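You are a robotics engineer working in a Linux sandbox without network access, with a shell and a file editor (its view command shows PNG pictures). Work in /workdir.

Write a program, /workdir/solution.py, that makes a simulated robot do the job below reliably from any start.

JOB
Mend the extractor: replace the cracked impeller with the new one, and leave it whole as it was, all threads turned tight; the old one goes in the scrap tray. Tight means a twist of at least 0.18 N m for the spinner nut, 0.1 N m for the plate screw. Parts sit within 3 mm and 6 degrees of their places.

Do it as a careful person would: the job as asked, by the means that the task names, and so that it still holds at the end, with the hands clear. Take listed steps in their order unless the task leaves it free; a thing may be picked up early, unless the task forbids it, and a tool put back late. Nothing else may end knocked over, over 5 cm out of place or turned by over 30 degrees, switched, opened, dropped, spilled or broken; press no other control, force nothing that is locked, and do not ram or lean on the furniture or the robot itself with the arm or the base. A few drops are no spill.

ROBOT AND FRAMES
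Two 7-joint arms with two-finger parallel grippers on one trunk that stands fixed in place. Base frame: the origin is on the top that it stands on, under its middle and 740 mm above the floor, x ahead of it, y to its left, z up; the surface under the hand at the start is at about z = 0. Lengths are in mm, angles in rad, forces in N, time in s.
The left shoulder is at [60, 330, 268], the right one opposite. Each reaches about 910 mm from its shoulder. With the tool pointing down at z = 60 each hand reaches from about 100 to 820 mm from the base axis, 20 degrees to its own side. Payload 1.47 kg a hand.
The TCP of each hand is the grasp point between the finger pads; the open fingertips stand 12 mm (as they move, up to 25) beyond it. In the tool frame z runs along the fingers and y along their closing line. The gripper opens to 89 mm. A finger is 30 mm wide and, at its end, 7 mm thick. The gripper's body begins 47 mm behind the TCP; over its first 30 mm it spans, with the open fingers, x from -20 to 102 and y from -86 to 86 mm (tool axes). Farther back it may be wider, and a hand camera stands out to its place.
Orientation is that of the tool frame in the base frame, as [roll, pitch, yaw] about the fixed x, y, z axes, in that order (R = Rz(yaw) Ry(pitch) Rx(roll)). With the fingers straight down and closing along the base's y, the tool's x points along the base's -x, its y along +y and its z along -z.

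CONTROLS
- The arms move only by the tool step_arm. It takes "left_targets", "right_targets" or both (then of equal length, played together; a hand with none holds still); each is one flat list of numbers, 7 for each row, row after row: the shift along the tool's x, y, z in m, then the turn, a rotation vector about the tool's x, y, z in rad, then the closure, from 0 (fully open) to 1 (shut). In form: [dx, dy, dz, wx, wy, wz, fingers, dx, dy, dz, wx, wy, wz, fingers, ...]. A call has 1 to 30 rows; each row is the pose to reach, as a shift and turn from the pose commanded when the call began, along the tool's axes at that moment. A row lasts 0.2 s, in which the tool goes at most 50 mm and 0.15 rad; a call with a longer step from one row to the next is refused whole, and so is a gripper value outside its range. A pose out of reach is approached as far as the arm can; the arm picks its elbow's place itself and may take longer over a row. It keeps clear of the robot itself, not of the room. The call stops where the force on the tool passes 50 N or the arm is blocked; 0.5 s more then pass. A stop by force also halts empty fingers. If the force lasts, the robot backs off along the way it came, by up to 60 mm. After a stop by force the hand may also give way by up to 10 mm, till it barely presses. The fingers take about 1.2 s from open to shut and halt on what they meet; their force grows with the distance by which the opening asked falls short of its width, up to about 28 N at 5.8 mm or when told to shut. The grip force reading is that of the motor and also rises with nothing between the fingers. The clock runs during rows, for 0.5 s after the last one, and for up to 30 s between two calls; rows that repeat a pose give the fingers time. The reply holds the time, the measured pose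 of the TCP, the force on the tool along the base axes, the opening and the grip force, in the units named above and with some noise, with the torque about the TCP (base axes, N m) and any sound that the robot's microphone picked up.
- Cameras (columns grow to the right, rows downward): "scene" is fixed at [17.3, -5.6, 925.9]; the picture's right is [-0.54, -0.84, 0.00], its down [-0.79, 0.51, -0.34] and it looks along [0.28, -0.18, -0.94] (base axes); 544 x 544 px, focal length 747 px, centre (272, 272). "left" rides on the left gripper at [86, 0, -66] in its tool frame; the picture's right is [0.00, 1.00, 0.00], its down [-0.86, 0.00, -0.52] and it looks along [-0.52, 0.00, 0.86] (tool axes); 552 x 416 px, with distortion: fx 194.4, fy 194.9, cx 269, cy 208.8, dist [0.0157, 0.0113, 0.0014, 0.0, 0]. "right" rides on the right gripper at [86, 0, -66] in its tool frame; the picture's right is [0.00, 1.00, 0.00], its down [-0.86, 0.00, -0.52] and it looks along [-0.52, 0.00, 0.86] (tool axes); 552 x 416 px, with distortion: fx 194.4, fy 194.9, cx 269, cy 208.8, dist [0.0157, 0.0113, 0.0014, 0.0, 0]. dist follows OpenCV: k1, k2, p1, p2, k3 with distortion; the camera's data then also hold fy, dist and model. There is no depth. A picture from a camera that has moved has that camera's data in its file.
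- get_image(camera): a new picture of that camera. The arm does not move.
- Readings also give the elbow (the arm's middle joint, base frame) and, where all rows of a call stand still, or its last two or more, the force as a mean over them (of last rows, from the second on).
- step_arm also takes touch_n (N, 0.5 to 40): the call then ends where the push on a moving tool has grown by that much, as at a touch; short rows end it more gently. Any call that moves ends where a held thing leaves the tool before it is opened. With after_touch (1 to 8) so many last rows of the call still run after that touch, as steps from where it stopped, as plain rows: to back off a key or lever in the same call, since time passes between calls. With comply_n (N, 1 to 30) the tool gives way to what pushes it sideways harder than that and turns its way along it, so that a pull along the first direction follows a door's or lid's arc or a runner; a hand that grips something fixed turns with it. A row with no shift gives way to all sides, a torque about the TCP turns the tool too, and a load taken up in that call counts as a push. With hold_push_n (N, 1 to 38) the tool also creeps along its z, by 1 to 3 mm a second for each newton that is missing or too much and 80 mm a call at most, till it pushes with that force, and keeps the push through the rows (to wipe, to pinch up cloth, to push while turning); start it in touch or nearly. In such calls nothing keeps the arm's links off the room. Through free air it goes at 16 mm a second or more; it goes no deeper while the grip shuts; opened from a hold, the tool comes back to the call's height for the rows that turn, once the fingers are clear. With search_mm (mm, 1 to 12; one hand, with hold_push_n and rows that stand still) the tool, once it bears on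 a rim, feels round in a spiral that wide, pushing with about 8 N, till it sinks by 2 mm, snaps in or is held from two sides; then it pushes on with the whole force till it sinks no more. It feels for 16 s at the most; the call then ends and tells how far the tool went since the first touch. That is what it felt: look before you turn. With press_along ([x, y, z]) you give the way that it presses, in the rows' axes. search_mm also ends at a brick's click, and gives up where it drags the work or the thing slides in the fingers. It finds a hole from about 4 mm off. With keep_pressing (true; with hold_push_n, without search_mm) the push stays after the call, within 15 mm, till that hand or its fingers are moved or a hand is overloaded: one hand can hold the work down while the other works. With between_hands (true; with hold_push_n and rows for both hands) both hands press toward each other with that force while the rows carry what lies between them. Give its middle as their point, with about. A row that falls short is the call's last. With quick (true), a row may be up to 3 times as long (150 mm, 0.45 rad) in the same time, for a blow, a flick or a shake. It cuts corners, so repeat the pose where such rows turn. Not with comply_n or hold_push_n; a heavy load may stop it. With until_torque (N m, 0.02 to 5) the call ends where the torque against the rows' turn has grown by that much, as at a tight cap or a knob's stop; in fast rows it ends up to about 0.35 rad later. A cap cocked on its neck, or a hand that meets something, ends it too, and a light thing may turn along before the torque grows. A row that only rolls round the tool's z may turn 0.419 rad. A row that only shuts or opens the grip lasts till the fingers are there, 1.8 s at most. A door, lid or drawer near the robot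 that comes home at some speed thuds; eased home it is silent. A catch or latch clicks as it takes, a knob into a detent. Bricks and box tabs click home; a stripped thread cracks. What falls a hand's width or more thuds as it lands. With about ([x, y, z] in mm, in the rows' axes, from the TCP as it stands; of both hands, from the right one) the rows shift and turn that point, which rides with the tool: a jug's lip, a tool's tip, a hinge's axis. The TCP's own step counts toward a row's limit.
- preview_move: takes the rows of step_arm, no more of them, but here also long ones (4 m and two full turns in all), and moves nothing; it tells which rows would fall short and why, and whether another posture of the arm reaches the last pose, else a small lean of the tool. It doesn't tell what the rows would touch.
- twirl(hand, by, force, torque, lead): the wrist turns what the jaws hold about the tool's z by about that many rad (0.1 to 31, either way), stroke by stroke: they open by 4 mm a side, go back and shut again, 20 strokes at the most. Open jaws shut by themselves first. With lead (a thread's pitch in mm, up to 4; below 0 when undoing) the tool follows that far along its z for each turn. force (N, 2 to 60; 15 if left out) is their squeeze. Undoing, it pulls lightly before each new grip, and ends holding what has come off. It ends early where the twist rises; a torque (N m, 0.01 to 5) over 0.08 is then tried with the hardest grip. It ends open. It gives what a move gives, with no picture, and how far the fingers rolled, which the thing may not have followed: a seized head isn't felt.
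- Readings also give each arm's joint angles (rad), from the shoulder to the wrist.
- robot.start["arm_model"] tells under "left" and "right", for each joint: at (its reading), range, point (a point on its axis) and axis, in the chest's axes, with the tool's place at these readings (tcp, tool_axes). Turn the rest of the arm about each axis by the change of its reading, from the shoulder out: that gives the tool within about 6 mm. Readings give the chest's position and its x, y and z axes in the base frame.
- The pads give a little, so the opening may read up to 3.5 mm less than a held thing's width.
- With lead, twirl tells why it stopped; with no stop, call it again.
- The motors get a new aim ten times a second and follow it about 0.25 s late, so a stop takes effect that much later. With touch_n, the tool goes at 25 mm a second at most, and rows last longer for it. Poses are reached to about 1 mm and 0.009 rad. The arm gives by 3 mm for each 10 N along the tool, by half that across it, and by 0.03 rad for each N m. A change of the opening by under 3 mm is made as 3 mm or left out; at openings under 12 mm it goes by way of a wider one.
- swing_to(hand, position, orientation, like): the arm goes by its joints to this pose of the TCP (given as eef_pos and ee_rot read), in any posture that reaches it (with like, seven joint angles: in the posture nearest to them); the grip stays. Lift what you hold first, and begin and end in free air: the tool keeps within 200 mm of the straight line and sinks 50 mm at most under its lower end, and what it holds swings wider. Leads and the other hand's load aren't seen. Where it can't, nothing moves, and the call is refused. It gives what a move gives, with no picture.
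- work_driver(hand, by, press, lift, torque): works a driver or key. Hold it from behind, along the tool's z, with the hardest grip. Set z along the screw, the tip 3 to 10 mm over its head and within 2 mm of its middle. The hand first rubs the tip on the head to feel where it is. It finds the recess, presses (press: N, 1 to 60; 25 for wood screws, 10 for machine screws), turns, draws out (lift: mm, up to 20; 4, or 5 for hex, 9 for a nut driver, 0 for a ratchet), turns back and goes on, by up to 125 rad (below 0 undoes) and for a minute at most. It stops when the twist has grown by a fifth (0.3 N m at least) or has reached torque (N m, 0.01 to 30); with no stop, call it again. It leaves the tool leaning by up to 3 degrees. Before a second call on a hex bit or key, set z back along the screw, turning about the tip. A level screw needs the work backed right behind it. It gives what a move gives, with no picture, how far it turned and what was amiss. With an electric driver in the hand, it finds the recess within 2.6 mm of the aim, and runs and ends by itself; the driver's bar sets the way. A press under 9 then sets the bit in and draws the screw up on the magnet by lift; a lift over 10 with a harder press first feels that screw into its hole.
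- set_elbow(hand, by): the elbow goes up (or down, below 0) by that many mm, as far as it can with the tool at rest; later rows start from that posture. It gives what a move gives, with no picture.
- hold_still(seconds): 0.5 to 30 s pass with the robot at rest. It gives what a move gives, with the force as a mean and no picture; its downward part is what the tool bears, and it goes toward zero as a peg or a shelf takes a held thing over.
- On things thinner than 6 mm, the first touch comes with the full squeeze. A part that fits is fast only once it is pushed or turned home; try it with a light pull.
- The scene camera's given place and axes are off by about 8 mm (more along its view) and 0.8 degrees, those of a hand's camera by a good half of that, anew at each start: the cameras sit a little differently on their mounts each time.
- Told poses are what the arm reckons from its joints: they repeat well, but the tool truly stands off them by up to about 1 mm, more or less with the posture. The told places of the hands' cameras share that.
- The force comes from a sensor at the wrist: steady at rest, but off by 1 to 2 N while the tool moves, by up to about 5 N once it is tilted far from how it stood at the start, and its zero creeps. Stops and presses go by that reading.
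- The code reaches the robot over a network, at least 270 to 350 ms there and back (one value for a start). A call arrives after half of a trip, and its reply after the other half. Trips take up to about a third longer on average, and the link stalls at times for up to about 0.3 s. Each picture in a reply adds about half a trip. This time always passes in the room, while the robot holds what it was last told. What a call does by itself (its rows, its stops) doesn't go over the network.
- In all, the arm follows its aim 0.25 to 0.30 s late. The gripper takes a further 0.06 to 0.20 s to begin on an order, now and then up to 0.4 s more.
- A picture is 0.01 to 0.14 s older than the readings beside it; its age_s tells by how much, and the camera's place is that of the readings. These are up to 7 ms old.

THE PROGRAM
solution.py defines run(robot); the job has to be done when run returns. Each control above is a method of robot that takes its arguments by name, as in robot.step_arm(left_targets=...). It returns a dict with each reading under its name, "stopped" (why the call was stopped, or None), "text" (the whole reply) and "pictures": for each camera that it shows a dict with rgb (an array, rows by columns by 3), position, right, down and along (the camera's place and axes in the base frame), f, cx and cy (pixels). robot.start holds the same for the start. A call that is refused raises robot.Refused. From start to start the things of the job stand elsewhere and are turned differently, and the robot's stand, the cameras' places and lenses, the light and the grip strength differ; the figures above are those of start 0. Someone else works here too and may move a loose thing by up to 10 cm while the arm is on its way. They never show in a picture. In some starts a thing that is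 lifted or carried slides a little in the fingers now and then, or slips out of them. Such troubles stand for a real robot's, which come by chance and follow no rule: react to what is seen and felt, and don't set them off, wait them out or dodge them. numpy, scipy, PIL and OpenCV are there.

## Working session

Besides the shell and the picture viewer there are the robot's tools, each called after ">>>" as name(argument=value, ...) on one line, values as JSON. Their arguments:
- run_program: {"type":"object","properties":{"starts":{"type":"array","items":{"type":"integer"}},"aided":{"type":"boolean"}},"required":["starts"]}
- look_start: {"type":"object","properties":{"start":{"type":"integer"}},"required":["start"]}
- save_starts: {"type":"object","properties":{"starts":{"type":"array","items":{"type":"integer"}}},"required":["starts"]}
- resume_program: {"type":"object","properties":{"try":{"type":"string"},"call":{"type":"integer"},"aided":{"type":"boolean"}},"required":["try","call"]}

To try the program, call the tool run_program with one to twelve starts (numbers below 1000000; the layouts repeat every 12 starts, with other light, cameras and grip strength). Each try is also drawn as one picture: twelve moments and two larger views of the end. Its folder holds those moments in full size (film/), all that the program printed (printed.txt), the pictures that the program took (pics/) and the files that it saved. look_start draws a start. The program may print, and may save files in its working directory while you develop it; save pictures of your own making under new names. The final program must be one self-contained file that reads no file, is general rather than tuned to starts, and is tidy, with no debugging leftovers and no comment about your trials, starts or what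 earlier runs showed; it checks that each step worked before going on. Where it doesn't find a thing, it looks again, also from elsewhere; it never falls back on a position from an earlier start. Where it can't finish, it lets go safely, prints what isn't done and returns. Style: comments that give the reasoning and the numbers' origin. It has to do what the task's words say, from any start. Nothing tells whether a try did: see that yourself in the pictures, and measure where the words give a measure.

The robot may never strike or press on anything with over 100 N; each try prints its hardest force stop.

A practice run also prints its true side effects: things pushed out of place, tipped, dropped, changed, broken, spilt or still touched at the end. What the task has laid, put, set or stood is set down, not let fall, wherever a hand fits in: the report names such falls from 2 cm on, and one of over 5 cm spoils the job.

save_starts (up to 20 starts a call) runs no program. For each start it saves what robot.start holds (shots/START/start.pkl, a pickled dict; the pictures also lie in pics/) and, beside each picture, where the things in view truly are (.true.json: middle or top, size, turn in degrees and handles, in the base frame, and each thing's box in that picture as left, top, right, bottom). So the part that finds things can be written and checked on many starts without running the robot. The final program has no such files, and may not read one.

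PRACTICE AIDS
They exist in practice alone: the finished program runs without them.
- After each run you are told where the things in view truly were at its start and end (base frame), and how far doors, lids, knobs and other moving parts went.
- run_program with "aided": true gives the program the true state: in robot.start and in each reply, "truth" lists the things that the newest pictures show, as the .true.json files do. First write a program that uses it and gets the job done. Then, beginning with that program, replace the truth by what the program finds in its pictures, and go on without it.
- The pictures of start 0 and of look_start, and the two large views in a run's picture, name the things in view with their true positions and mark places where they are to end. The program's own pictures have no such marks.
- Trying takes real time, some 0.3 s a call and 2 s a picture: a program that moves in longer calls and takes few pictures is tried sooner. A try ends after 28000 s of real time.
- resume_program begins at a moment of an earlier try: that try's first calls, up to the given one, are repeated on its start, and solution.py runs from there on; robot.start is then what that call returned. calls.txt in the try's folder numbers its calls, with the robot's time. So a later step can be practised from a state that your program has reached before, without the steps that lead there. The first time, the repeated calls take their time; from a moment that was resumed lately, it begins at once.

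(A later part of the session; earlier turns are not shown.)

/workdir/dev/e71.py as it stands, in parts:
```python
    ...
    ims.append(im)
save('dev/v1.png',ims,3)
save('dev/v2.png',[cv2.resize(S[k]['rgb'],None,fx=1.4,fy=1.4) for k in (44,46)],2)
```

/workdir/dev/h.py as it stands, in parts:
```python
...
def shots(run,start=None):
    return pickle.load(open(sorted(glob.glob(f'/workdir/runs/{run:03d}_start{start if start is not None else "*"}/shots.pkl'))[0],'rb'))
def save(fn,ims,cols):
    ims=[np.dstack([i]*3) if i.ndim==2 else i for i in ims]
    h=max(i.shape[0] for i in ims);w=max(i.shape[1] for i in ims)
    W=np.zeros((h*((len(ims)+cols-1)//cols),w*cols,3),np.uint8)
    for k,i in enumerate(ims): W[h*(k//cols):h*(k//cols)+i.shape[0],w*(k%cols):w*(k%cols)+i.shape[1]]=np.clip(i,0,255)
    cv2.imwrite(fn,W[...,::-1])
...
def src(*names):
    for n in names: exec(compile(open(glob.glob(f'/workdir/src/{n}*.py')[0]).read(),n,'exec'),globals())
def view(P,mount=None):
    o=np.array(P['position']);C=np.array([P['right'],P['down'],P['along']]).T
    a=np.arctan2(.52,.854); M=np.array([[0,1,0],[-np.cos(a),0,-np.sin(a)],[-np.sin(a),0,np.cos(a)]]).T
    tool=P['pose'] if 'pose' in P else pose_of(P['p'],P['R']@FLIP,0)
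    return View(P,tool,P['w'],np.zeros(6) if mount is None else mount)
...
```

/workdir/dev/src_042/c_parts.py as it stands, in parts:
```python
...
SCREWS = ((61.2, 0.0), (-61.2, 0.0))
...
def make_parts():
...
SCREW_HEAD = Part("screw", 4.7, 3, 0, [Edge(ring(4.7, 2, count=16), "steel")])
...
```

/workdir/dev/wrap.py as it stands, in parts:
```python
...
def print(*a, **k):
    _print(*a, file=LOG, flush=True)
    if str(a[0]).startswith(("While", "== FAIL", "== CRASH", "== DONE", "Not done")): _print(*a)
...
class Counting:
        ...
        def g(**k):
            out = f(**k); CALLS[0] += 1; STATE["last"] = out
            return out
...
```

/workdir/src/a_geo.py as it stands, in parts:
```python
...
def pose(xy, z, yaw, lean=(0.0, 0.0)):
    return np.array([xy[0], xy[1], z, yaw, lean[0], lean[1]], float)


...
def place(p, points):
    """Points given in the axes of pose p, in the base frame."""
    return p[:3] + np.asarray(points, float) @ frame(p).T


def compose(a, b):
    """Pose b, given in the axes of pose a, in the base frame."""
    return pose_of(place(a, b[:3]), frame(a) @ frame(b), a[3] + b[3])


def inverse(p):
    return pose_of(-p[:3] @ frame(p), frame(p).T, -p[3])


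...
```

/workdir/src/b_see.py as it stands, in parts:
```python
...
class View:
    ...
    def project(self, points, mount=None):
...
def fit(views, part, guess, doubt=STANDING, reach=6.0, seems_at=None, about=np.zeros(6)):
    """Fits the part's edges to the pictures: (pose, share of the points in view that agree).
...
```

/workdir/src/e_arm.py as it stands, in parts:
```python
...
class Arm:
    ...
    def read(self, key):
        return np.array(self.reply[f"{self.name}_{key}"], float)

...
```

```bash
cd /workdir; for s in 120 121 122 123; do echo "--- $s"; grep -E "^X|^While" runs/045_start$s/log.txt | sed 's/^X *//; s/  */ /g; s/screws //; s/plate //' | cut -c1-110; done
```

```text
--- 120
first z 52.3 F 0.4 [[-61, -1, 57, 0], [62, 0, 57, 0]] [(52.0, 0)]
lifted z 72.5 F -0.8 [[-61, -1, 73, 0], [62, 0, 73, 0]] [(74.0, 0)]
trial 0 fine [ 0.6 0. 0. -0.2] before 0
down z 59.2 F -0.7 [[-59, 0, 60, 0], [63, -1, 60, 0]] [(61.0, 0)]
down z 56.3 F -0.8 [[-60, -1, 57, 0], [62, 0, 60, 21]] [(58.0, 1)]
wiggle z 50.3 F [-0.9 -0.3 1.8] 
after True z 50.2 F 0.4 [[-60, -1, 57, 0], [64, 2, 58, 37]] [(52.0, 0)]
pinch+1 z 0.0 F 0.2 [[64, 2, 58, 35]] [(52.0, 0)]
pinch+1 z 0.0 F 0.1 [[-60, -1, 57, 0], [64, 2, 58, 35]] [(52.0, 0)]
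pinch+1 z 0.0 F 0.0 [[64, 2, 58, 35]] [(52.0, 0)]
pinch-1 z 0.0 F 0.3 [[-60, -1, 57, 0], [64, 2, 58, 35]] [(52.0, 0)]
pinch-1 z 0.0 F 0.2 [[-60, -1, 57, 0], [64, 2, 58, 35]] [(52.0, 0)]
pinch-1 z 0.0 F 0.1 [[-60, -1, 57, 0], [64, 2, 58, 35]] [(52.0, 0)]
cured? z 0.0 F 0.3 [[-60, -1, 57, 0], [64, 2, 58, 35]] [(52.0, 0)]
--- 121
first z 52.2 F 0.3 [[-59, -1, 57, 0], [63, -1, 57, 0]] [(52.0, 0)]
lifted z 72.2 F -1.0 [[-59, -1, 73, 0], [63, -1, 73, 0]] [(74.0, 0)]
trial 0 fine [-0.3 -0.3 0. 0. ] before 0
down z 59.6 F -1.2 [[-58, -1, 60, 0], [64, -1, 61, 0]] [(62.0, 0)]
down z 56.7 F -0.7 [[-58, -1, 57, 0], [63, -2, 58, 1]] [(59.0, 1)]
wiggle z 50.5 F [1.2 0.6 0.7] 
after True z 49.2 F 0.3 [[-58, -1, 57, 0], [63, -1, 57, 0]] [(52.0, 0)]
yank z 55.8 F [-0.1 0.1 -1.1] 
yank z 56.5 F [ 0.5 -0.5 -2.6] 
yank z 56.5 F [ 0.6 -1.4 -5.9] 
yank z 58.9 F [ 0.2 -0.6 -3.4] 
yank z 61.2 F [ 0.1 0. -1.1] 
yank z 61.1 F [-0.1 -0.2 -1. ] 
yank z 61.9 F [ 0.1 -0.2 -1.1] 
yank z 62.9 F [ 0.4 -0.2 -0.9] 
yank z 63.6 F [ 0. -0.1 -1. ] 
yank z 64.9 F [ 0. 0.2 -0.8] 
yank z 65.8 F [ 0. -0.3 -0.3] 
lifted z 74.7 F -1.4 [[-60, -1, 77, 3], [62, 0, 73, 3]] [(76.0, 3)]
trial 1 press [0.5 0. 0. 0.1] before 3
wiggle z 50.6 F [-0.8 1.2 1.9] 
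after True z 49.4 F 0.5 [[-60, -4, 58, 35], [62, -4, 58, 30]] [(52.0, 0)]
pinch+1 z 0.0 F 0.4 [[61, -2, 57, 16]] [(52.0, 0)]
pinch+1 z 0.0 F 0.0 [[62, -1, 57, 14]] [(52.0, 0)]
pinch+1 z 0.0 F 0.1 [[62, -1, 57, 14]] [(52.0, 0)]
pinch-1 z 0.0 F 0.3 [[-61, -2, 58, 30], [61, -1, 57, 19]] [(52.0, 0)]
pinch-1 z 0.0 F 0.3 [[-61, -1, 58, 27], [61, -1, 57, 19]] [(52.0, 0)]
pinch-1 z 0.0 F -0.5 [[-61, -1, 58, 27], [61, -1, 57, 19]] [(52.0, 0)]
cured? z 0.0 F 0.1 [[-61, -1, 58, 27], [61, -1, 57, 19]] [(52.0, 0)]
--- 122
first z 52.0 F 0.4 [[-62, 0, 57, 0], [60, 0, 57, 0]] [(52.0, 0)]
lifted z 72.8 F -1.3 [[-62, 0, 73, 0], [60, 0, 73, 0]] [(75.0, 0)]
trial 0 fine [-0.4 0.8 0. 0. ] before 0
down z 59.8 F -0.5 [[-63, 0, 60, 0], [59, 0, 60, 0]] [(61.0, 0)]
down z 56.4 F -1.4 [[-63, 0, 58, 1], [60, 0, 57, 0]] [(58.0, 1)]
wiggle z 50.7 F [-0.5 0.1 3.8] 
after True z 50.6 F 0.2 [[-63, 0, 57, 0], [59, 0, 57, 0]] [(52.0, 0)]
yank z 54.8 F [ 0.1 0.4 -1.5] 
yank z 55.2 F [ 0.1 0.9 -3.2] 
yank z 55.2 F [ 0.4 1. -6.3] 
yank z 57.6 F [-1. -1.7 -2.1] 
yank z 59.1 F [ 0.3 0. -1.3] 
yank z 59.9 F [-0.1 0.4 -1. ] 
yank z 60.7 F [ 0.2 0.2 -0.8] 
yank z 61.9 F [ 0.2 0.1 -0.8] 
yank z 62.7 F [ 0.5 0.2 -1.2] 
yank z 64.0 F [ 0.1 0.1 -1. ] 
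yank z 64.6 F [ 0. 0.2 -1.3] 
lifted z 75.6 F -1.2 [[-64, 0, 78, 2], [60, 0, 75, 2]] [(78.0, 2)]
trial 1 press [ 0.7 0.2 0. -0.2] before 2
wiggle z 58.9 F [-2.1 2. 3.2] 
wiggle z 50.6 F [ 0.1 0.9 -0.5] 
after True z 49.1 F 0.0 [[-61, 3, 57, 0], [61, 2, 57, 0]] [(52.0, 0)]
lifted z 73.6 F -1.6 [[-59, 1, 70, 5], [61, 2, 78, 5]] [(75.0, 5)]
trial 2 fine [-0.8 -0.7 0. -0.2] before 5
down z 60.2 F -0.1 [[-59, 2, 61, 3], [63, 2, 61, 0]] [(62.0, 0)]
down z 59.8 F 8.4 [[-60, 2, 61, 8], [62, 2, 61, 0]] [(62.0, 0)]
wiggle z 60.1 F [ 0.9 -0.1 1.1] 
wiggle z 50.3 F [0.2 0.3 0.2] 
after True z 49.3 F 0.1 [[-59, 2, 57, 0], [64, 1, 57, 0]] [(52.0, 0)]
lifted z 73.7 F -1.6 [[-57, 1, 71, 5], [64, 1, 78, 5]] [(76.0, 5)]
trial 3 press [0.2 0.2 0. 0.5] before 5
wiggle z 50.0 F [ 0. -0.4 0.4] 
after True z 50.0 F 0.0 [[-57, 2, 57, 0], [64, 1, 57, 0]] [(52.0, 0)]
lifted z 71.5 F -1.3 [[-61, 0, 72, 0], [61, 0, 72, 0]] [(74.0, 0)]
trial 4 fine [ 0.2 -0.3 0. 0.3] before 0
down z 59.8 F -1.1 [[-62, 0, 60, 0], [60, 0, 61, 0]] [(62.0, 0)]
down z 59.1 F 6.1 [[-62, 0, 60, 0], [60, 0, 60, 0]] [(61.0, 0)]
wiggle z 54.0 F [-0.1 -0.2 -0.7] 
after True z 53.6 F 0.0 [[-61, 0, 57, 0], [61, 0, 57, 0]] [(52.0, 0)]
lifted z 74.7 F -1.4 [[-61, -1, 73, 4], [60, -1, 78, 4]] [(76.0, 4)]
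trial 5 press [-0.2 0. 0. -0.1] before 4
wiggle z 50.6 F [0.1 1.1 0.1] 
after True z 50.5 F 0.2 [[-60, 0, 57, 0], [62, -1, 57, 0]] [(52.0, 0)]
lifted z 73.9 F -1.4 [[-60, -2, 71, 5], [62, -1, 78, 5]] [(76.0, 5)]
trial 6 fine [-0.1 -0.4 0. 0.1] before 5
down z 60.0 F -0.9 [[-59, -1, 61, 0], [63, 0, 61, 0]] [(62.0, 0)]
down z 57.9 F 3.0 [[-59, -1, 59, 1], [63, -1, 59, 1]] [(60.0, 1)]
wiggle z 50.0 F [-0.4 0.3 0.5] 
after True z 50.0 F 0.1 [[-59, -1, 57, 0], [63, 0, 57, 0]] [(52.0, 0)]
lifted z 73.7 F -1.7 [[-57, -2, 72, 3], [64, 0, 77, 3]] [(76.0, 3)]
trial 7 press [ 0.4 -1. 0. -0.2] before 3
wiggle z 50.7 F [ 0.3 0.6 -0.1] 
after True z 49.6 F -0.1 [[-57, 0, 57, 0], [65, 1, 57, 0]] [(52.0, 0)]
lifted z 72.6 F -1.4 [[-61, -1, 73, 0], [61, 0, 73, 0]] [(74.0, 0)]
trial 8 fine [ 0.5 0.2 0. -0.2] before 0
down z 59.8 F -0.9 [[-62, -1, 60, 0], [60, 0, 60, 0]] [(62.0, 0)]
down z 59.5 F 9.2 [[-62, -1, 60, 0], [59, 0, 60, 0]] [(61.0, 0)]
wiggle z 54.4 F [-0.3 -0.1 -0.9] 
after True z 53.8 F -0.1 [[-62, -1, 57, 0], [60, 0, 57, 0]] [(52.0, 0)]
lifted z 74.2 F -1.8 [[-61, -1, 73, 3], [60, -1, 77, 3]] [(76.0, 3)]
trial 9 press [ 1.1 -0.2 0. 0.2] before 3
wiggle z 60.0 F [-0.4 -1.4 5. ] 
wiggle z 59.2 F [-2.3 -1.7 4.2] 
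wiggle z 52.1 F [ 1.3 -2.4 -1.5] 
after True z 51.8 F -0.5 [[-58, 2, 57, 0], [63, 2, 57, 0]] [(52.0, 0)]
lifted z 74.5 F -1.4 [[-57, 1, 71, 5], [64, 1, 78, 5]] [(76.0, 5)]
trial 10 old [-0.3 0.1 0. -0.1] before 5
after False z 56.6 F -0.4 [[-56, 3, 61, 4], [65, 9, 55, 4]] [(59.0, 4)]
While xseat: the fingers don't get hold of the plate.
--- 123
first z 52.0 F 0.5 [[-60, 0, 57, 0], [62, 0, 57, 0]] [(52.0, 0)]
lifted z 71.3 F -0.8 [[-60, 0, 72, 0], [62, 0, 72, 0]] [(73.0, 0)]
trial 0 fine [-0.4 -0.2 0. -0.2] before 0
down z 59.1 F -0.7 [[-59, 0, 60, 0], [63, 0, 59, 0]] [(61.0, 0)]
down z 56.7 F -0.3 [[-59, 0, 57, 0], [66, 6, 61, 3]] [(58.0, 3)]
wiggle z 54.3 F [ 1. -0.1 2.6] 
after True z 54.6 F 0.0 [[-59, 1, 57, 0], [65, 5, 61, 3]] [(56.0, 3)]
yank z 56.1 F [ 0.8 -0.4 -0.8] 
yank z 56.9 F [ 1.1 -0.4 -2. ] 
yank z 57.6 F [ 1.1 -0.3 -3.4] 
yank z 58.2 F [ 0.9 0.2 -3.4] 
yank z 60.8 F [ 1.2 -0.2 -0.9] 
yank z 61.2 F [ 1. -0.1 -1. ] 
yank z 62.0 F [ 0.7 -0.1 -0.9] 
yank z 63.0 F [ 0.8 -0.2 -1. ] 
yank z 64.3 F [ 0.8 -0.3 -1.1] 
yank z 64.8 F [ 1. -0.1 -1.1] 
yank z 66.7 F [ 0.8 -0.3 -0.8] 
lifted z 73.8 F -1.0 [[-59, 1, 73, 2], [58, 2, 84, 71]] [(76.0, 2)]
trial 1 press [ 0.1 -0.3 0. 0.4] before 71
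wiggle z 58.7 F [-1.6 -0.2 1.2] 
wiggle z 57.9 F [-1.4 -0.2 1.5] 
wiggle z 51.1 F [ 1.2 -0.5 0.1] 
after True z 50.8 F 0.4 [[-58, 5, 57, 0], [58, 4, 59, 69]] [(52.0, 0)]
no way to pinch
pinch+1 z 0.0 F 0.1 [[-60, 1, 57, 0], [57, 4, 59, 68]] [(52.0, 0)]
no way to pinch
pinch-1 z 0.0 F 0.3 [[-60, 1, 57, 0], [57, 4, 59, 68]] [(52.0, 0)]
pinch-1 z 0.0 F 0.2 [[-60, 1, 57, 0], [57, 4, 59, 68]] [(52.0, 0)]
pinch-1 z 0.0 F 0.6 [[-60, 1, 57, 0], [57, 4, 59, 68]] [(52.0, 0)]
cured? z 0.0 F 0.3 [[-60, 1, 57, 0], [57, 4, 59, 68]] [(52.0, 0)]
```

```bash
cd /workdir; for s in 124 125 126 127 128 129 130 131; do echo "--- $s"; grep -E "^X|^While" runs/045_start$s/log.txt | grep -vE "yank|first" | sed 's/^X *//; s/  */ /g; s/screws //; s/plate //; s/, / /g; s/\.0 / /g' | sed -E 's/^wiggle z ([0-9.]+).*/w\1/; s/^pinch(..) (HIT)? ?z 0 F [-0-9.]*/p\1\2/; s/^lifted z [0-9.]* F [-0-9.]*/L/; s/ before [0-9]*//' | tr '\n' ';' | sed 's/;trial/\ntrial/g' | cut -c1-420; echo; done
```

```text
--- 124
L [[-61 -1 73 0] [61 -2 73 0]] [(74 0)]
trial 0 fine [ 0.3 0. 0. -0.2];down z 59.9 F 0.7 [[-61 -3 60 0] [61 -3 61 0]] [(62 0)];down z 56.5 F -1.2 [[-62 -2 57 0] [61 -2 57 0]] [(58 1)];w50.4;after True z 50.3 F -0.1 [[-62 -2 57 0] [61 -2 57 0]] [(52 0)];L [[-61 -1 71 5] [61 -1 78 5]] [(76 5)]
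trial 1 press [0.4 0.9 0. 0.1];w57.2;w50.2;after True z 50.1 F 0.4 [[-62 -3 57 0] [61 -4 57 0]] [(52 0)];L [[-60 -2 70 5] [61 -4 78 5]] [(75 5)]
trial 2 fine [-0.7 -1.1 0. -0. ];down z 60.4 F 0.8 [[-63 -4 61 2] [60 -5 61 2]] [(62 0)];down z 59.9 F 7.1 [[-62 -5 61 0] [60 -5 61 3]] [(62 0)];w59.9;w52.9;after True z 52.8 F 0.7 [[-63 -4 57 0] [59 -6 57 0]] [(52 0)];L [[-63 -4 70 5] [58 -5 78 5]] [(75 5)]
trial 3 press [-0.8 -0.4 0. -0.2];w57.5;w50.3;after True z 50.3 F 0.2 [[-64 -6 57 0] [58 -6 57 0]] [(52 0)];L [[-61 -1 68 5] [61 -1 76 5]] [(74 5)]
trial 4 fine [ 0.8 -0.7 0. -0.6];down z 59.9 F 0.2 [[-62 -3 61 0] [61 -4 61 1]] [(62 0)];down z 58.7 F 3.7 [[-62 -3 60 1] [61 -4 61 3]] [(61 1)];w59.5;w50.5;after True z 50.2 F 0.2 [[-62 -3 57 0] [60 -4 57 0]] [(52 0)];L [[-60 -1 71 5] [60 -4 79 5]] [(76 5)]
trial 5 press [-0.5 0.4 0. 0.2];w49.8;after True z 49.7 F 0.1 [[-63 0 57 26] [61 -3 57 0]] [(52 0)];p+1 [[-63 0 57 26] [61 -2 57 0]] [(52 0)];p+1 [[-63 0 57 26] [61 -2 57 0]] [(52 0)];p+1 [[-63 0 57 26] [61 -2 57 0]] [(52 0)];p-1 [[-63 0 57 26] [61 -2 57 0]] [(52 0)];p-1 [[-63 0 57 26] [61 -2 57 0]] [(52 0)];p-1 [[-63 0 57 26] [61 -2 57 0]] [(52 0)];cured? z 0 F 0.2 [[-63 0 57 26] [61 -2 57 0]] [(52 0)];

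--- 125
L [[-62 1 73 0] [60 1 73 0]] [(74 0)]
trial 0 fine [0.4 0.4 0. 0. ];down z 59.7 F -0.5 [[-62 1 60 0] [60 1 60 0]] [(61 0)];down z 58.1 F 4.4 [[-62 1 60 1] [61 2 60 18]] [(60 1)];w50.8;after True z 49.6 F 0.1 [[-62 1 57 0] [61 1 57 17]] [(52 0)];p+1 [[-62 1 57 0] [61 1 57 0]] [(52 0)];p+1 [[-62 1 57 0] [61 1 57 0]] [(52 0)];p+1 [[-62 1 57 0] [61 1 57 0]] [(52 0)];p-1 [[-62 1 57 0]] [(52 0)];p-1 [[-62 1 57 0]] [(52 0)];p-1 [[-62 1 57 0]] [(52 0)];cured? z 
trial 1 press [-0.4 0. 0. 0.1];w50.7;after True z 50.7 F 0.5 [[-61 1 57 0] [61 1 57 0]] [(52 0)];L [[-62 1 74 1] [61 0 72 1]] [(74 1)]
trial 2 fine [ 0.8 -0.7 0. 0.2];down z 60.1 F 2.5 [[-62 2 60 0] [61 1 60 0]] [(61 0)];w55.1;w50.9;after True z 50.9 F 0.3 [[-62 2 57 0] [60 1 57 0]] [(52 0)];L [[-62 1 74 0] [61 1 74 0]] [(75 0)]
trial 3 press [ 0.3 0.3 0. -0.1];w59;w50.2;after True z 49.8 F 0.1 [[-64 4 57 0] [58 3 57 0]] [(52 0)];L [[-62 1 77 5] [61 0 69 5]] [(74 5)]
trial 4 fine [ 1.3 -0.4 0. 0.1];down z 60.1 F 1 [[-62 2 61 0] [61 1 61 0]] [(62 0)];down z 55.8 F -1 [[-61 1 57 0] [61 1 57 0]] [(58 1)];w50.7;after True z 50.5 F 0.4 [[-61 2 57 0] [61 2 57 0]] [(52 0)];L [[-60 0 71 4] [61 1 77 4]] [(75 4)]
trial 5 press [ 0.4 -0.3 0. -0.2];w59.4;w55.3;w50.6;after True z 50.6 F 0.3 [[-50 31 60 78] [61 3 58 26]] [(52 0)];p+1 [[-49 29 60 78] [62 1 57 18]] [(52 0)];p+1 [[-49 29 60 78] [62 -1 57 22]] [(52 0)];p+1 [[-49 29 60 78] [61 0 57 20]] [(52 0)];p-1 [[-49 29 60 78]] [(52 0)];p-1 [[-49 31 60 78]] [(52 0)];p-1 [[-49 31 60 78]] [(52 0)];cured? z 0 F 0.7 [[-49 31 60 78] [62 -1 57 21]] [(52 0)];

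--- 126
L [[-60 1 73 0] [61 2 73 0]] [(74 0)]
trial 0 fine [-0.2 -0.2 0. 0.1];down z 59.9 F -1.3 [[-62 1 60 0] [60 1 60 0]] [(62 0)];down z 56.1 F -2.1 [[-61 0 57 0] [62 1 57 0]] [(58 0)];w50.1;after True z 49.1 F -0.1 [[-60 1 57 0] [62 1 57 0]] [(52 0)];L [[-61 0 76 3] [62 1 71 3]] [(75 3)]
trial 1 press [-0.1 0.9 0. 0. ];w59.6;w53.4;after True z 52.6 F -0.2 [[-60 2 57 0] [62 2 57 0]] [(52 0)];L [[-60 2 74 0] [62 2 74 0]] [(75 0)]
trial 2 fine [ 0.7 0.5 0. -0.6];down z 60.6 F 0.9 [[-60 5 61 1] [62 4 61 0]] [(62 0)];down z 58.5 F 6 [[-61 5 61 3] [62 4 60 7]] [(60 1)];w59.7;w59.3;w50.8;after True z 50.7 F 0 [[-59 3 59 27] [62 4 57 0]] [(52 0)];p+1 [[-61 -1 59 27] [61 1 57 0]] [(52 0)];p+1 [[-61 -1 59 27] [61 1 57 0]] [(52 0)];p+1 [[-61 -1 59 27] [61 1 57 0]] [(52 0)];p-1 [[-63 -1 57 22] [61 1 57 0]] [(52 0)];p-1 [[-63 -1 57 21] [61 1 57 0]] [(52

--- 127
L [[-61 1 74 0] [61 1 74 0]] [(75 0)]
trial 0 fine [-0.7 -0.4 0. -0. ];down z 59.7 F -1 [[-61 1 60 0] [61 0 60 0]] [(62 0)];down z 56.8 F -1 [[-60 0 57 0] [61 0 58 1]] [(59 1)];w50.3;after True z 50.3 F 0.1 [[-60 0 57 0] [61 0 57 0]] [(52 0)];L [[-59 1 73 3] [62 0 77 3]] [(77 3)]
trial 1 press [0.7 0.2 0. 0.3];w56.2;w50.2;after True z 49.6 F 0 [[-59 0 57 0] [62 1 57 0]] [(52 0)];L [[-59 2 79 6] [62 1 70 6]] [(76 6)]
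trial 2 fine [-0.4 0.6 0. -0. ];down z 60.4 F 2.3 [[-59 1 61 0] [63 2 61 2]] [(62 0)];w60.2;w60.1;w60.1;w50.9;after True z 50.8 F 0.3 [[-59 2 57 0] [63 2 57 0]] [(52 0)];L [[-60 1 70 5] [62 2 78 5]] [(75 5)]
trial 3 press [-0.4 -0.4 0. 0. ];w50.8;after True z 49.7 F 0.1 [[-60 1 57 0] [62 1 57 0]] [(52 0)];L [[-61 0 77 5] [60 -1 69 5]] [(74 5)]
trial 4 fine [ 0.9 0.4 0. -0.6];down z 59.9 F 0.1 [[-62 2 61 0] [60 0 60 0]] [(62 0)];down z 57.9 F 3.5 [[-61 0 59 1] [60 0 59 1]] [(60 1)];w50.2;after True z 49.1 F 0 [[-61 1 57 0] [60 0 57 0]] [(52 0)];L [[-61 1 74 1] [60 0 75 1]] [(75 1)]
trial 5 press [ 0.6 -0. 0. 0.3];w59.8;w51.2;after True z 51.1 F 0.1 [[-58 1 58 34] [61 3 57 0]] [(52 0)];p+1 [[-59 -2 58 34] [61 0 57 0]] [(52 0)];p+1 [[-59 -2 58 34] [61 0 57 0]] [(52 0)];p+1 [[-59 -2 58 34] [61 0 57 0]] [(52 0)];While xseat: left hand: a pose was out of reach.;

--- 128
L [[-62 0 73 0] [61 1 73 0]] [(74 0)]
trial 0 fine [ 0.6 -0.1 0. -0.4];down z 59.6 F -1 [[-62 0 60 0] [61 1 60 0]] [(62 0)];down z 56.3 F -2.1 [[-62 0 57 0] [61 1 57 0]] [(58 0)];w50.4;after True z 50.3 F -0.1 [[-61 1 57 0] [61 1 57 0]] [(52 0)];L [[-61 0 73 3] [61 1 78 3]] [(77 3)]
trial 1 press [-0.3 -0.3 0. -0.1];w58.7;w50.6;after True z 50.4 F -0.2 [[-60 1 57 0] [63 1 57 0]] [(52 0)];L [[-58 1 75 0] [64 1 75 0]] [(77 0)]
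trial 2 fine [0.5 0.3 0. 0.4];down z 60.4 F 1.2 [[-58 3 61 0] [64 3 61 5]] [(62 0)];down z 58.3 F 5.9 [[-57 2 59 2] [64 3 61 7]] [(60 2)];w50.6;after True z 51.3 F -0.4 [[-57 2 57 0] [65 -1 59 30]] [(52 0)];p+1 [[-61 1 57 0] [58 -1 59 43]] [(52 0)];p+1 [[-59 2 57 0] [60 2 58 40]] [(52 0)];p+1 [[-59 2 57 0] [60 2 58 40]] [(52 0)];p-1 [[-59 2 57 0] [60 2 58 40]] [(52 0)];p-1 [[-60 1 57 0] [60 2 58 40]] [(52 0)];p-1 [[-

--- 129
L [[-60 0 72 0] [62 0 72 0]] [(73 0)]
trial 0 fine [-0.2 -0.8 0. -0.2];down z 59.9 F -0.6 [[-59 -1 61 3] [63 -1 61 0]] [(62 0)];down z 57.6 F 4.4 [[-60 -1 57 0] [63 -1 60 2]] [(60 2)];w50.1;after True z 50.1 F 0 [[-59 0 57 0] [63 -1 57 0]] [(52 0)];L [[-59 0 74 0] [63 -1 75 0]] [(76 0)]
trial 1 press [ 0.2 -0. 0. 0. ];w50.2;after True z 50.2 F 0.1 [[-58 0 57 0] [64 -1 57 0]] [(52 0)];L [[-59 -1 78 5] [62 -2 70 5]] [(75 5)]
trial 2 fine [0.6 0.7 0. 0.1];down z 60 F -0.8 [[-58 1 61 0] [63 0 61 0]] [(62 0)];down z 59.2 F 6.1 [[-59 1 60 0] [63 0 60 0]] [(61 0)];w54;after True z 54.1 F 0.4 [[-59 1 57 0] [63 1 57 0]] [(52 0)];L [[-58 1 76 5] [63 0 68 5]] [(73 5)]
trial 3 press [0.5 0.4 0. 0.2];w55.9;w55.2;w54.4;after True z 54.6 F 0.3 [[-58 2 57 0] [59 -2 59 68]] [(52 0)];p+1 [[-60 -1 57 0] [58 -3 59 68]] [(52 0)];p+1 [[-60 -1 57 0] [58 3 59 68]] [(52 0)];p+1 [[-58 -2 57 0] [60 -3 59 68]] [(52 0)];p-1 [[-59 1 57 0] [59 -2 59 68]] [(52 0)];p-1 [[-60 0 57 0] [59 -2 59 68]] [(52 0)];p-1 [[-60 0 57 0] [59 -2 59 68]] [(52 0)];cured? z 0 F 0 [[-60 0 57 0] [59 -2 59 68]] [(52 0)];

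--- 130
L [[-60 1 73 0] [62 0 73 0]] [(74 0)]
trial 0 fine [ 0.8 -0.4 0. 0.2];down z 59.5 F -1 [[-59 3 61 0] [63 2 61 0]] [(62 0)];down z 56.9 F -1.1 [[-60 2 58 0] [62 1 58 0]] [(59 0)];w49.8;after True z 48.7 F 0.2 [[-60 1 57 0] [62 1 57 0]] [(52 0)];L [[-61 2 79 5] [61 2 72 5]] [(77 5)]
trial 1 press [ 0.1 0.3 0. -0.3];w52.5;after True z 52.7 F 0.2 [[-59 2 57 0] [63 1 57 0]] [(52 0)];L [[-59 2 75 0] [63 1 75 0]] [(76 0)]
trial 2 fine [-0.6 0. 0. 0.2];down z 59.2 F -0.7 [[-59 1 60 0] [62 1 61 0]] [(62 0)];down z 56.4 F -1 [[-60 2 57 0] [62 1 58 1]] [(59 1)];w50;after True z 49.9 F 0.3 [[-59 1 57 0] [63 1 57 0]] [(52 0)];L [[-59 1 77 3] [62 1 73 3]] [(76 3)]
trial 3 press [-0.1 -0. 0. 0.1];w50.5;after True z 50.6 F 0.1 [[-59 1 57 0] [63 1 57 0]] [(52 0)];L [[-60 1 77 5] [60 0 69 5]] [(74 5)]
trial 4 fine [0.1 0.1 0. 0. ];down z 59.2 F -0.7 [[-62 1 60 18] [60 1 57 0]] [(58 1)];down z 56.6 F -0.5 [[-62 1 60 23] [60 1 57 0]] [(55 1)];w53.8;after True z 52.7 F 0 [[-64 0 59 41] [61 1 57 0]] [(52 0)];no way to pinch;p+1 [[-63 0 59 41] [62 1 57 0]] [(52 0)];While xseat: left hand: a pose was out of reach.;

--- 131
L [[-61 0 72 0] [61 -1 72 0]] [(73 0)]
trial 0 fine [ 0.6 -0.7 0. -0.1];down z 60.9 F 1.6 [[-58 0 61 0] [63 -1 61 0]] [(62 0)];down z 59.3 F 6.1 [[-59 0 61 5] [63 0 61 3]] [(61 1)];w51.2;after True z 51.1 F 0.2 [[-60 0 57 0] [62 0 57 0]] [(52 0)];L [[-60 0 70 4] [63 0 75 4]] [(74 4)]
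trial 1 press [-0.6 1.1 0. 0.2];w50.9;after True z 50.8 F 0.3 [[-60 0 57 0] [62 0 57 0]] [(52 0)];L [[-60 -1 75 1] [61 -1 73 1]] [(75 1)]
trial 2 fine [ 0.1 0.4 0. -0.1];down z 60.1 F 0.9 [[-60 0 61 0] [61 0 61 0]] [(62 0)];down z 59 F 3.4 [[-60 0 60 0] [61 0 60 0]] [(61 0)];w53.7;after True z 53.7 F 0.2 [[-60 0 57 0] [62 1 57 0]] [(52 0)];L [[-60 0 78 4] [60 -1 72 4]] [(76 4)]
trial 3 press [ 0. -1. 0. -0.1];w61.3;w58.2;w56;w54.8;w55;after False z 54 F 0.1 [[-60 3 57 0] [66 -4 61 1]] [(54 1)];L [[-61 0 72 1] [64 -5 76 1]] [(74 1)]
trial 4 fine [-0.1 -0.1 0. -0. ];down z 59.2 F -1 [[-60 0 60 1] [65 -5 63 1]] [(61 1)];down z 57.1 F -0.9 [[-61 0 57 0] [65 -4 61 2]] [(59 2)];w54.8;w52.9;after True z 52.1 F 0.4 [[-60 0 57 0] [64 -3 58 34]] [(52 0)];p+1 [[-60 0 57 0] [64 -3 58 34]] [(52 0)];p+1 [[-60 0 57 0] [64 -2 58 35]] [(52 0)];p+1 [[-60 0 57 0] [64 -2 58 35]] [(52 0)];p-1 [[-60 0 57 0] [64 -2 58 35]] [(52 0)];p-1 [[-60 0 57 0] [64 -2 58 35]] [(
```

```bash
cd /workdir; cat > dev/e72.py <<'E'
exec(open('dev/h.py').read()); src('a','b','c')
make_parts.__globals__
parts=make_parts(); plate=parts[2]
ims=[]
for s in range(120,132):
    S=shots(45,s); ref=None
    for k,P in enumerate(S):
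        if P['load']!='plate' or P['step']!=3: continue
        v=view(P,P['mount']); g=compose(P['pose'],P['held'])
        p,sh=fit([v],plate,g,plate.play,4,about=pose((0,0),20.5,-P['held'][3]))
        tr=[t for t in P['truth'] if t['name']=='plate screw']; tp=[t for t in P['truth'] if t['name']=='inlet plate'][0]
        out=[];tt=[];px=[]
        for sc in SCREWS:
            h0=compose(p,pose(sc,5,0)); h,hs=fit([v],SCREW_HEAD,h0,np.array([3,3,0,0,0,0]),5)
            out.append(np.r_[compose(inverse(p),h)[:2]-sc,hs])
            t=min(tr,key=lambda t:np.linalg.norm(h0[:2]-t['centre'][:2])); tt.append((int(t['centre'][2]),t['tilt']))
        out=np.array(out)
        if 'check_load' in P['who'] and g[2]>68: ref=out; tag='REF'
        elif ref is not None and 53<g[2]<63 and P['w']<85: tag='   '
        else: continue
        d=np.linalg.norm((out-ref)[:,:2],axis=1)
        if tag=='REF': print(s,k,tag,'z%.1f'%p[2],np.round(out[:,:2].ravel(),1),out[:,2],tt,tp['centre'][2]-7)
        else: print(s,k,tag,'z%.1f'%p[2],'   d',np.round(d,1),out[:,2],tt,tp['centre'][2]-7, 'pl %.2f'%sh)
E
python3 dev/e72.py | sed 's/  */ /g' | awk '$3!="REF" || NR%3==0'
```

```text
120 42 z59.7 d [0.1 1.6] [0.75 0.89] [(60, 0), (60, 0)] 61.0 pl 0.93
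120 43 z56.6 d [1.5 1.6] [0.62 1. ] [(60, 21), (57, 0)] 58.0 pl 0.93
121 30 z59.7 d [0.1 0. ] [0.69 0. ] [(61, 0), (60, 0)] 62.0 pl 0.94
121 31 z56.9 d [0.7 0. ] [0.69 0. ] [(58, 1), (57, 0)] 59.0 pl 0.94
122 39 z59.6 d [0.1 0.1] [0.82 0.81] [(60, 0), (60, 0)] 61.0 pl 0.93
122 40 z56.4 d [1.4 0.4] [0.73 0.81] [(57, 0), (58, 1)] 58.0 pl 0.93
122 46 REF z73.6 [-0.5 -0.1 0.6 -1. ] [0.82 0.81] [(78, 5), (70, 5)] 75.0
122 47 z60.3 d [0.1 1. ] [0.82 0.81] [(61, 0), (61, 3)] 62.0 pl 0.95
122 48 z59.7 d [0.7 2.3] [0.91 0.81] [(61, 0), (61, 8)] 62.0 pl 0.93
122 51 REF z73.7 [-0.2 -0.2 0.3 -0.8] [0.82 0.81] [(78, 5), (71, 5)] 76.0
122 55 z60.1 d [1.3 0.8] [0.75 0.81] [(61, 0), (60, 0)] 62.0 pl 0.93
122 56 z59.4 d [1.4 0.8] [0.82 0.81] [(60, 0), (60, 0)] 61.0 pl 0.93
122 63 z60.1 d [0.3 0.3] [0.91 0.81] [(61, 0), (61, 0)] 62.0 pl 0.95
122 64 z58.1 d [0.6 0.3] [0.91 0.81] [(59, 1), (59, 1)] 60.0 pl 0.93
122 70 REF z72.5 [-0.1 -0.7 0.1 -0.9] [0.83 0.81] [(73, 0), (73, 0)] 74.0
122 71 z59.6 d [0.1 0.2] [0.83 0.81] [(60, 0), (60, 0)] 62.0 pl 0.93
122 72 z59.4 d [0.3 0.2] [0.82 0.81] [(60, 0), (60, 0)] 61.0 pl 0.93
122 75 REF z74.2 [ 0. -0.9 0.5 -1.2] [0.73 0.81] [(77, 3), (73, 3)] 76.0
123 30 z58.9 d [0.2 0. ] [0.56 0. ] [(59, 0), (60, 0)] 61.0 pl 0.94
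123 31 z57.1 d [0.2 0. ] [0. 0.] [(61, 3), (57, 0)] 58.0 pl 0.63
124 29 REF z72.0 [ 0.3 -0.2 -0. -0.6] [0.83 0.88] [(73, 0), (73, 0)] 74.0
124 30 z59.6 d [0.1 0.2] [0.77 0.88] [(61, 0), (60, 0)] 62.0 pl 0.95
124 31 z56.1 d [1. 0.3] [0.77 0.94] [(57, 0), (57, 0)] 58.0 pl 0.94
124 34 REF z73.1 [ 0. -0. -1. 0.6] [0. 0.94] [(78, 5), (71, 5)] 76.0
124 38 z59.9 d [2.4 3.6] [0.73 1. ] [(61, 2), (61, 2)] 62.0 pl 0.95
124 39 z59.5 d [1.4 3.9] [0.77 0.88] [(61, 3), (61, 0)] 62.0 pl 0.95
124 46 z60.0 d [0.9 0.7] [0.83 0.88] [(61, 1), (61, 0)] 62.0 pl 0.95
124 47 z58.7 d [1.7 0.6] [0.77 0.88] [(61, 3), (60, 1)] 61.0 pl 0.95
125 35 REF z72.5 [ 0. -0. 0.6 -0.6] [0. 0.75] [(73, 0), (73, 0)] 74.0
125 36 z59.5 d [0. 0.3] [0. 0.75] [(60, 0), (60, 0)] 61.0 pl 0.92
125 37 z57.9 d [0. 0.3] [0. 0.81] [(60, 18), (60, 1)] 60.0 pl 0.90
125 48 REF z76.3 [ 0. 0. -0.2 1.8] [0. 0.56] [(69, 5), (77, 5)] 74.0
125 52 z59.6 d [0. 0.1] [0. 0.69] [(60, 0), (60, 0)] 61.0 pl 0.92
125 55 REF z73.5 [-0. 0. 0.3 -1.6] [0. 0.81] [(74, 0), (74, 0)] 75.0
125 59 z60.4 d [0. 3.7] [0. 0.75] [(61, 0), (61, 0)] 62.0 pl 0.92
125 60 z55.7 d [0. 3.6] [0. 0.56] [(57, 0), (57, 0)] 58.0 pl 0.92
126 33 z59.3 d [0.1 1.5] [0.56 0. ] [(60, 0), (60, 0)] 62.0 pl 0.93
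126 34 z56.3 d [0.5 0.3] [0.69 0.89] [(57, 0), (57, 0)] 58.0 pl 0.93
126 40 REF z72.9 [ 0.6 -0.2 -0. -0. ] [0.69 0. ] [(74, 0), (74, 0)] 75.0
126 41 z60.2 d [0.2 0. ] [0.56 0. ] [(61, 0), (61, 1)] 62.0 pl 0.93
126 42 z58.1 d [0.8 0. ] [0.56 0. ] [(60, 7), (61, 3)] 60.0 pl 0.93
127 38 REF z73.1 [ 0.5 0.9 -0. 0. ] [0.62 0. ] [(74, 0), (74, 0)] 75.0
127 39 z59.4 d [0.3 2.3] [0.62 1. ] [(60, 0), (60, 0)] 62.0 pl 0.92
127 40 z56.7 d [1.7 0. ] [0.56 0. ] [(58, 1), (57, 0)] 59.0 pl 0.92
127 43 REF z78.9 [-0. 0. 0. 0.] [0. 0.] [(77, 3), (73, 3)] 77.0
127 47 z60.0 d [0.8 0. ] [0.81 0. ] [(61, 2), (61, 0)] 62.0 pl 0.92
127 50 REF z77.8 [ 0. -0. -0. -0.] [0. 0.] [(78, 5), (70, 5)] 75.0
127 54 z59.9 d [0.2 0. ] [0.75 0. ] [(60, 0), (61, 0)] 62.0 pl 0.93
127 55 z58.3 d [0.4 2.5] [0.75 1. ] [(59, 1), (59, 1)] 60.0 pl 0.93
128 30 z59.6 d [0. 0.4] [0. 0.62] [(60, 0), (60, 0)] 62.0 pl 0.92
128 31 z56.2 d [0. 0.5] [0. 0.69] [(57, 0), (57, 0)] 58.0 pl 0.92
128 37 REF z74.6 [-0. 0. -0.6 0.3] [0. 0.81] [(75, 0), (75, 0)] 77.0
128 38 z59.9 d [0. 0.3] [0. 0.81] [(61, 5), (61, 0)] 62.0 pl 0.92
128 39 z58.0 d [0. 1.] [0. 0.75] [(61, 7), (59, 2)] 60.0 pl 0.90
129 32 REF z71.3 [ 0.7 0.3 -0. -0. ] [0.69 0. ] [(72, 0), (72, 0)] 73.0
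129 33 z60.0 d [0.2 0. ] [0.75 0. ] [(61, 0), (61, 3)] 62.0 pl 0.92
129 34 z58.0 d [0.6 0. ] [0.62 0. ] [(60, 2), (57, 0)] 60.0 pl 0.92
129 37 REF z73.6 [-0.4 0.6 0. 0. ] [0.62 0. ] [(75, 0), (74, 0)] 76.0
129 41 z59.9 d [0.1 0. ] [0.69 0. ] [(61, 0), (61, 0)] 62.0 pl 0.92
129 42 z59.4 d [0.3 0. ] [0.69 0. ] [(60, 0), (60, 0)] 61.0 pl 0.92
130 30 z59.7 d [0. 0.2] [0. 0.75] [(61, 0), (61, 0)] 62.0 pl 0.92
130 31 z56.4 d [0. 2.2] [0. 0.75] [(58, 0), (58, 0)] 59.0 pl 0.90
130 37 REF z73.9 [-0. 0. -0.4 -1.2] [0. 0.75] [(75, 0), (75, 0)] 76.0
130 38 z59.4 d [0. 0.2] [0. 0.75] [(61, 0), (60, 0)] 62.0 pl 0.92
130 39 z56.2 d [0. 0.4] [0. 0.75] [(58, 1), (57, 0)] 59.0 pl 0.90
130 42 REF z77.7 [ 0. 0. -0.3 3.3] [0. 0.81] [(73, 3), (77, 3)] 76.0
130 46 z59.6 d [0. 2.4] [0. 0.81] [(57, 0), (60, 18)] 58.0 pl 0.75
130 47 z57.2 d [0. 0.] [0. 0.] [(57, 0), (60, 23)] 55.0 pl 0.83
131 39 z60.9 d [2.9 1.7] [0.62 0.91] [(61, 0), (61, 0)] 62.0 pl 0.92
131 40 z59.1 d [3. 0.4] [0.5 0. ] [(61, 3), (61, 5)] 61.0 pl 0.90
131 47 z60.0 d [0.4 0.2] [0.56 0.58] [(61, 0), (61, 0)] 62.0 pl 0.92
131 48 z59.2 d [0.4 0.4] [0.56 0.75] [(60, 0), (60, 0)] 61.0 pl 0.92
131 54 REF z72.4 [-0. 0. -0.1 -0.2] [0. 0.82] [(76, 1), (72, 1)] 74.0
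131 55 z59.2 d [0. 0.8] [0. 0.82] [(63, 1), (60, 1)] 61.0 pl 0.92
131 56 z57.1 d [0. 2.] [0. 0.9] [(61, 2), (57, 0)] 59.0 pl 0.92
```

```bash
cd /workdir; cat > dev/e73.py <<'E'
exec(open('dev/h.py').read()); src('a','b','c')
parts=make_parts(); plate=parts[2]
D=[]
for s in range(120,132):
    S=shots(45,s); ref=None
    for k,P in enumerate(S):
        if P['load']!='plate' or P['step']!=3: continue
        v=view(P,P['mount']); g=compose(P['pose'],P['held'])
        if 'check_load' in P['who']:
            if g[2]>66: ref=(k,P,v)
            continue
        if ref is None or not(53<g[2]<63 and P['w']<85): continue
        tr=[t for t in P['truth'] if t['name']=='plate screw']; tp=[t for t in P['truth'] if t['name']=='inlet plate'][0]
        tt=[]
        for sc in SCREWS:
            t=min(tr,key=lambda t:np.linalg.norm(place(g,(*sc,0))[:2]-t['centre'][:2])); tt.append((int(t['centre'][2]),t['tilt']))
        D.append(dict(s=s,k=k,P=P,R=ref[1],tt=tt,pz=tp['centre'][2]-7,pt=tp['tilt']))
pickle.dump(D,open('dev/pecks.pkl','wb')); print(len(D))
ims=[]
for d in [d for d in D if d['pz']<=60][:18]:
    P=d['P']; v=view(P,P['mount']); g=compose(P['pose'],P['held']); row=[]
    for sc,t in zip(SCREWS,d['tt']):
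        uv=v.project(place(g,(*sc,7)))
        a=[cv2.resize(cv2.getRectSubPix(Q['rgb'],(32,32),(float(uv[0]),float(uv[1]))),None,fx=4,fy=4,interpolation=cv2.INTER_CUBIC) for Q in (d['R'],P)]
        cv2.putText(a[1],'%d %d'%t,(2,12),0,.45,(255,255,0),1); cv2.putText(a[0],'%d/%d p%d'%(d['s'],d['k'],d['pz']),(2,12),0,.45,(255,255,0),1)
        row+=a
    ims.append(np.hstack(row+[np.zeros((128,8,3),np.uint8)]))
save('dev/v1.png',ims,3)
E
python3 dev/e73.py
```

```text
56
```

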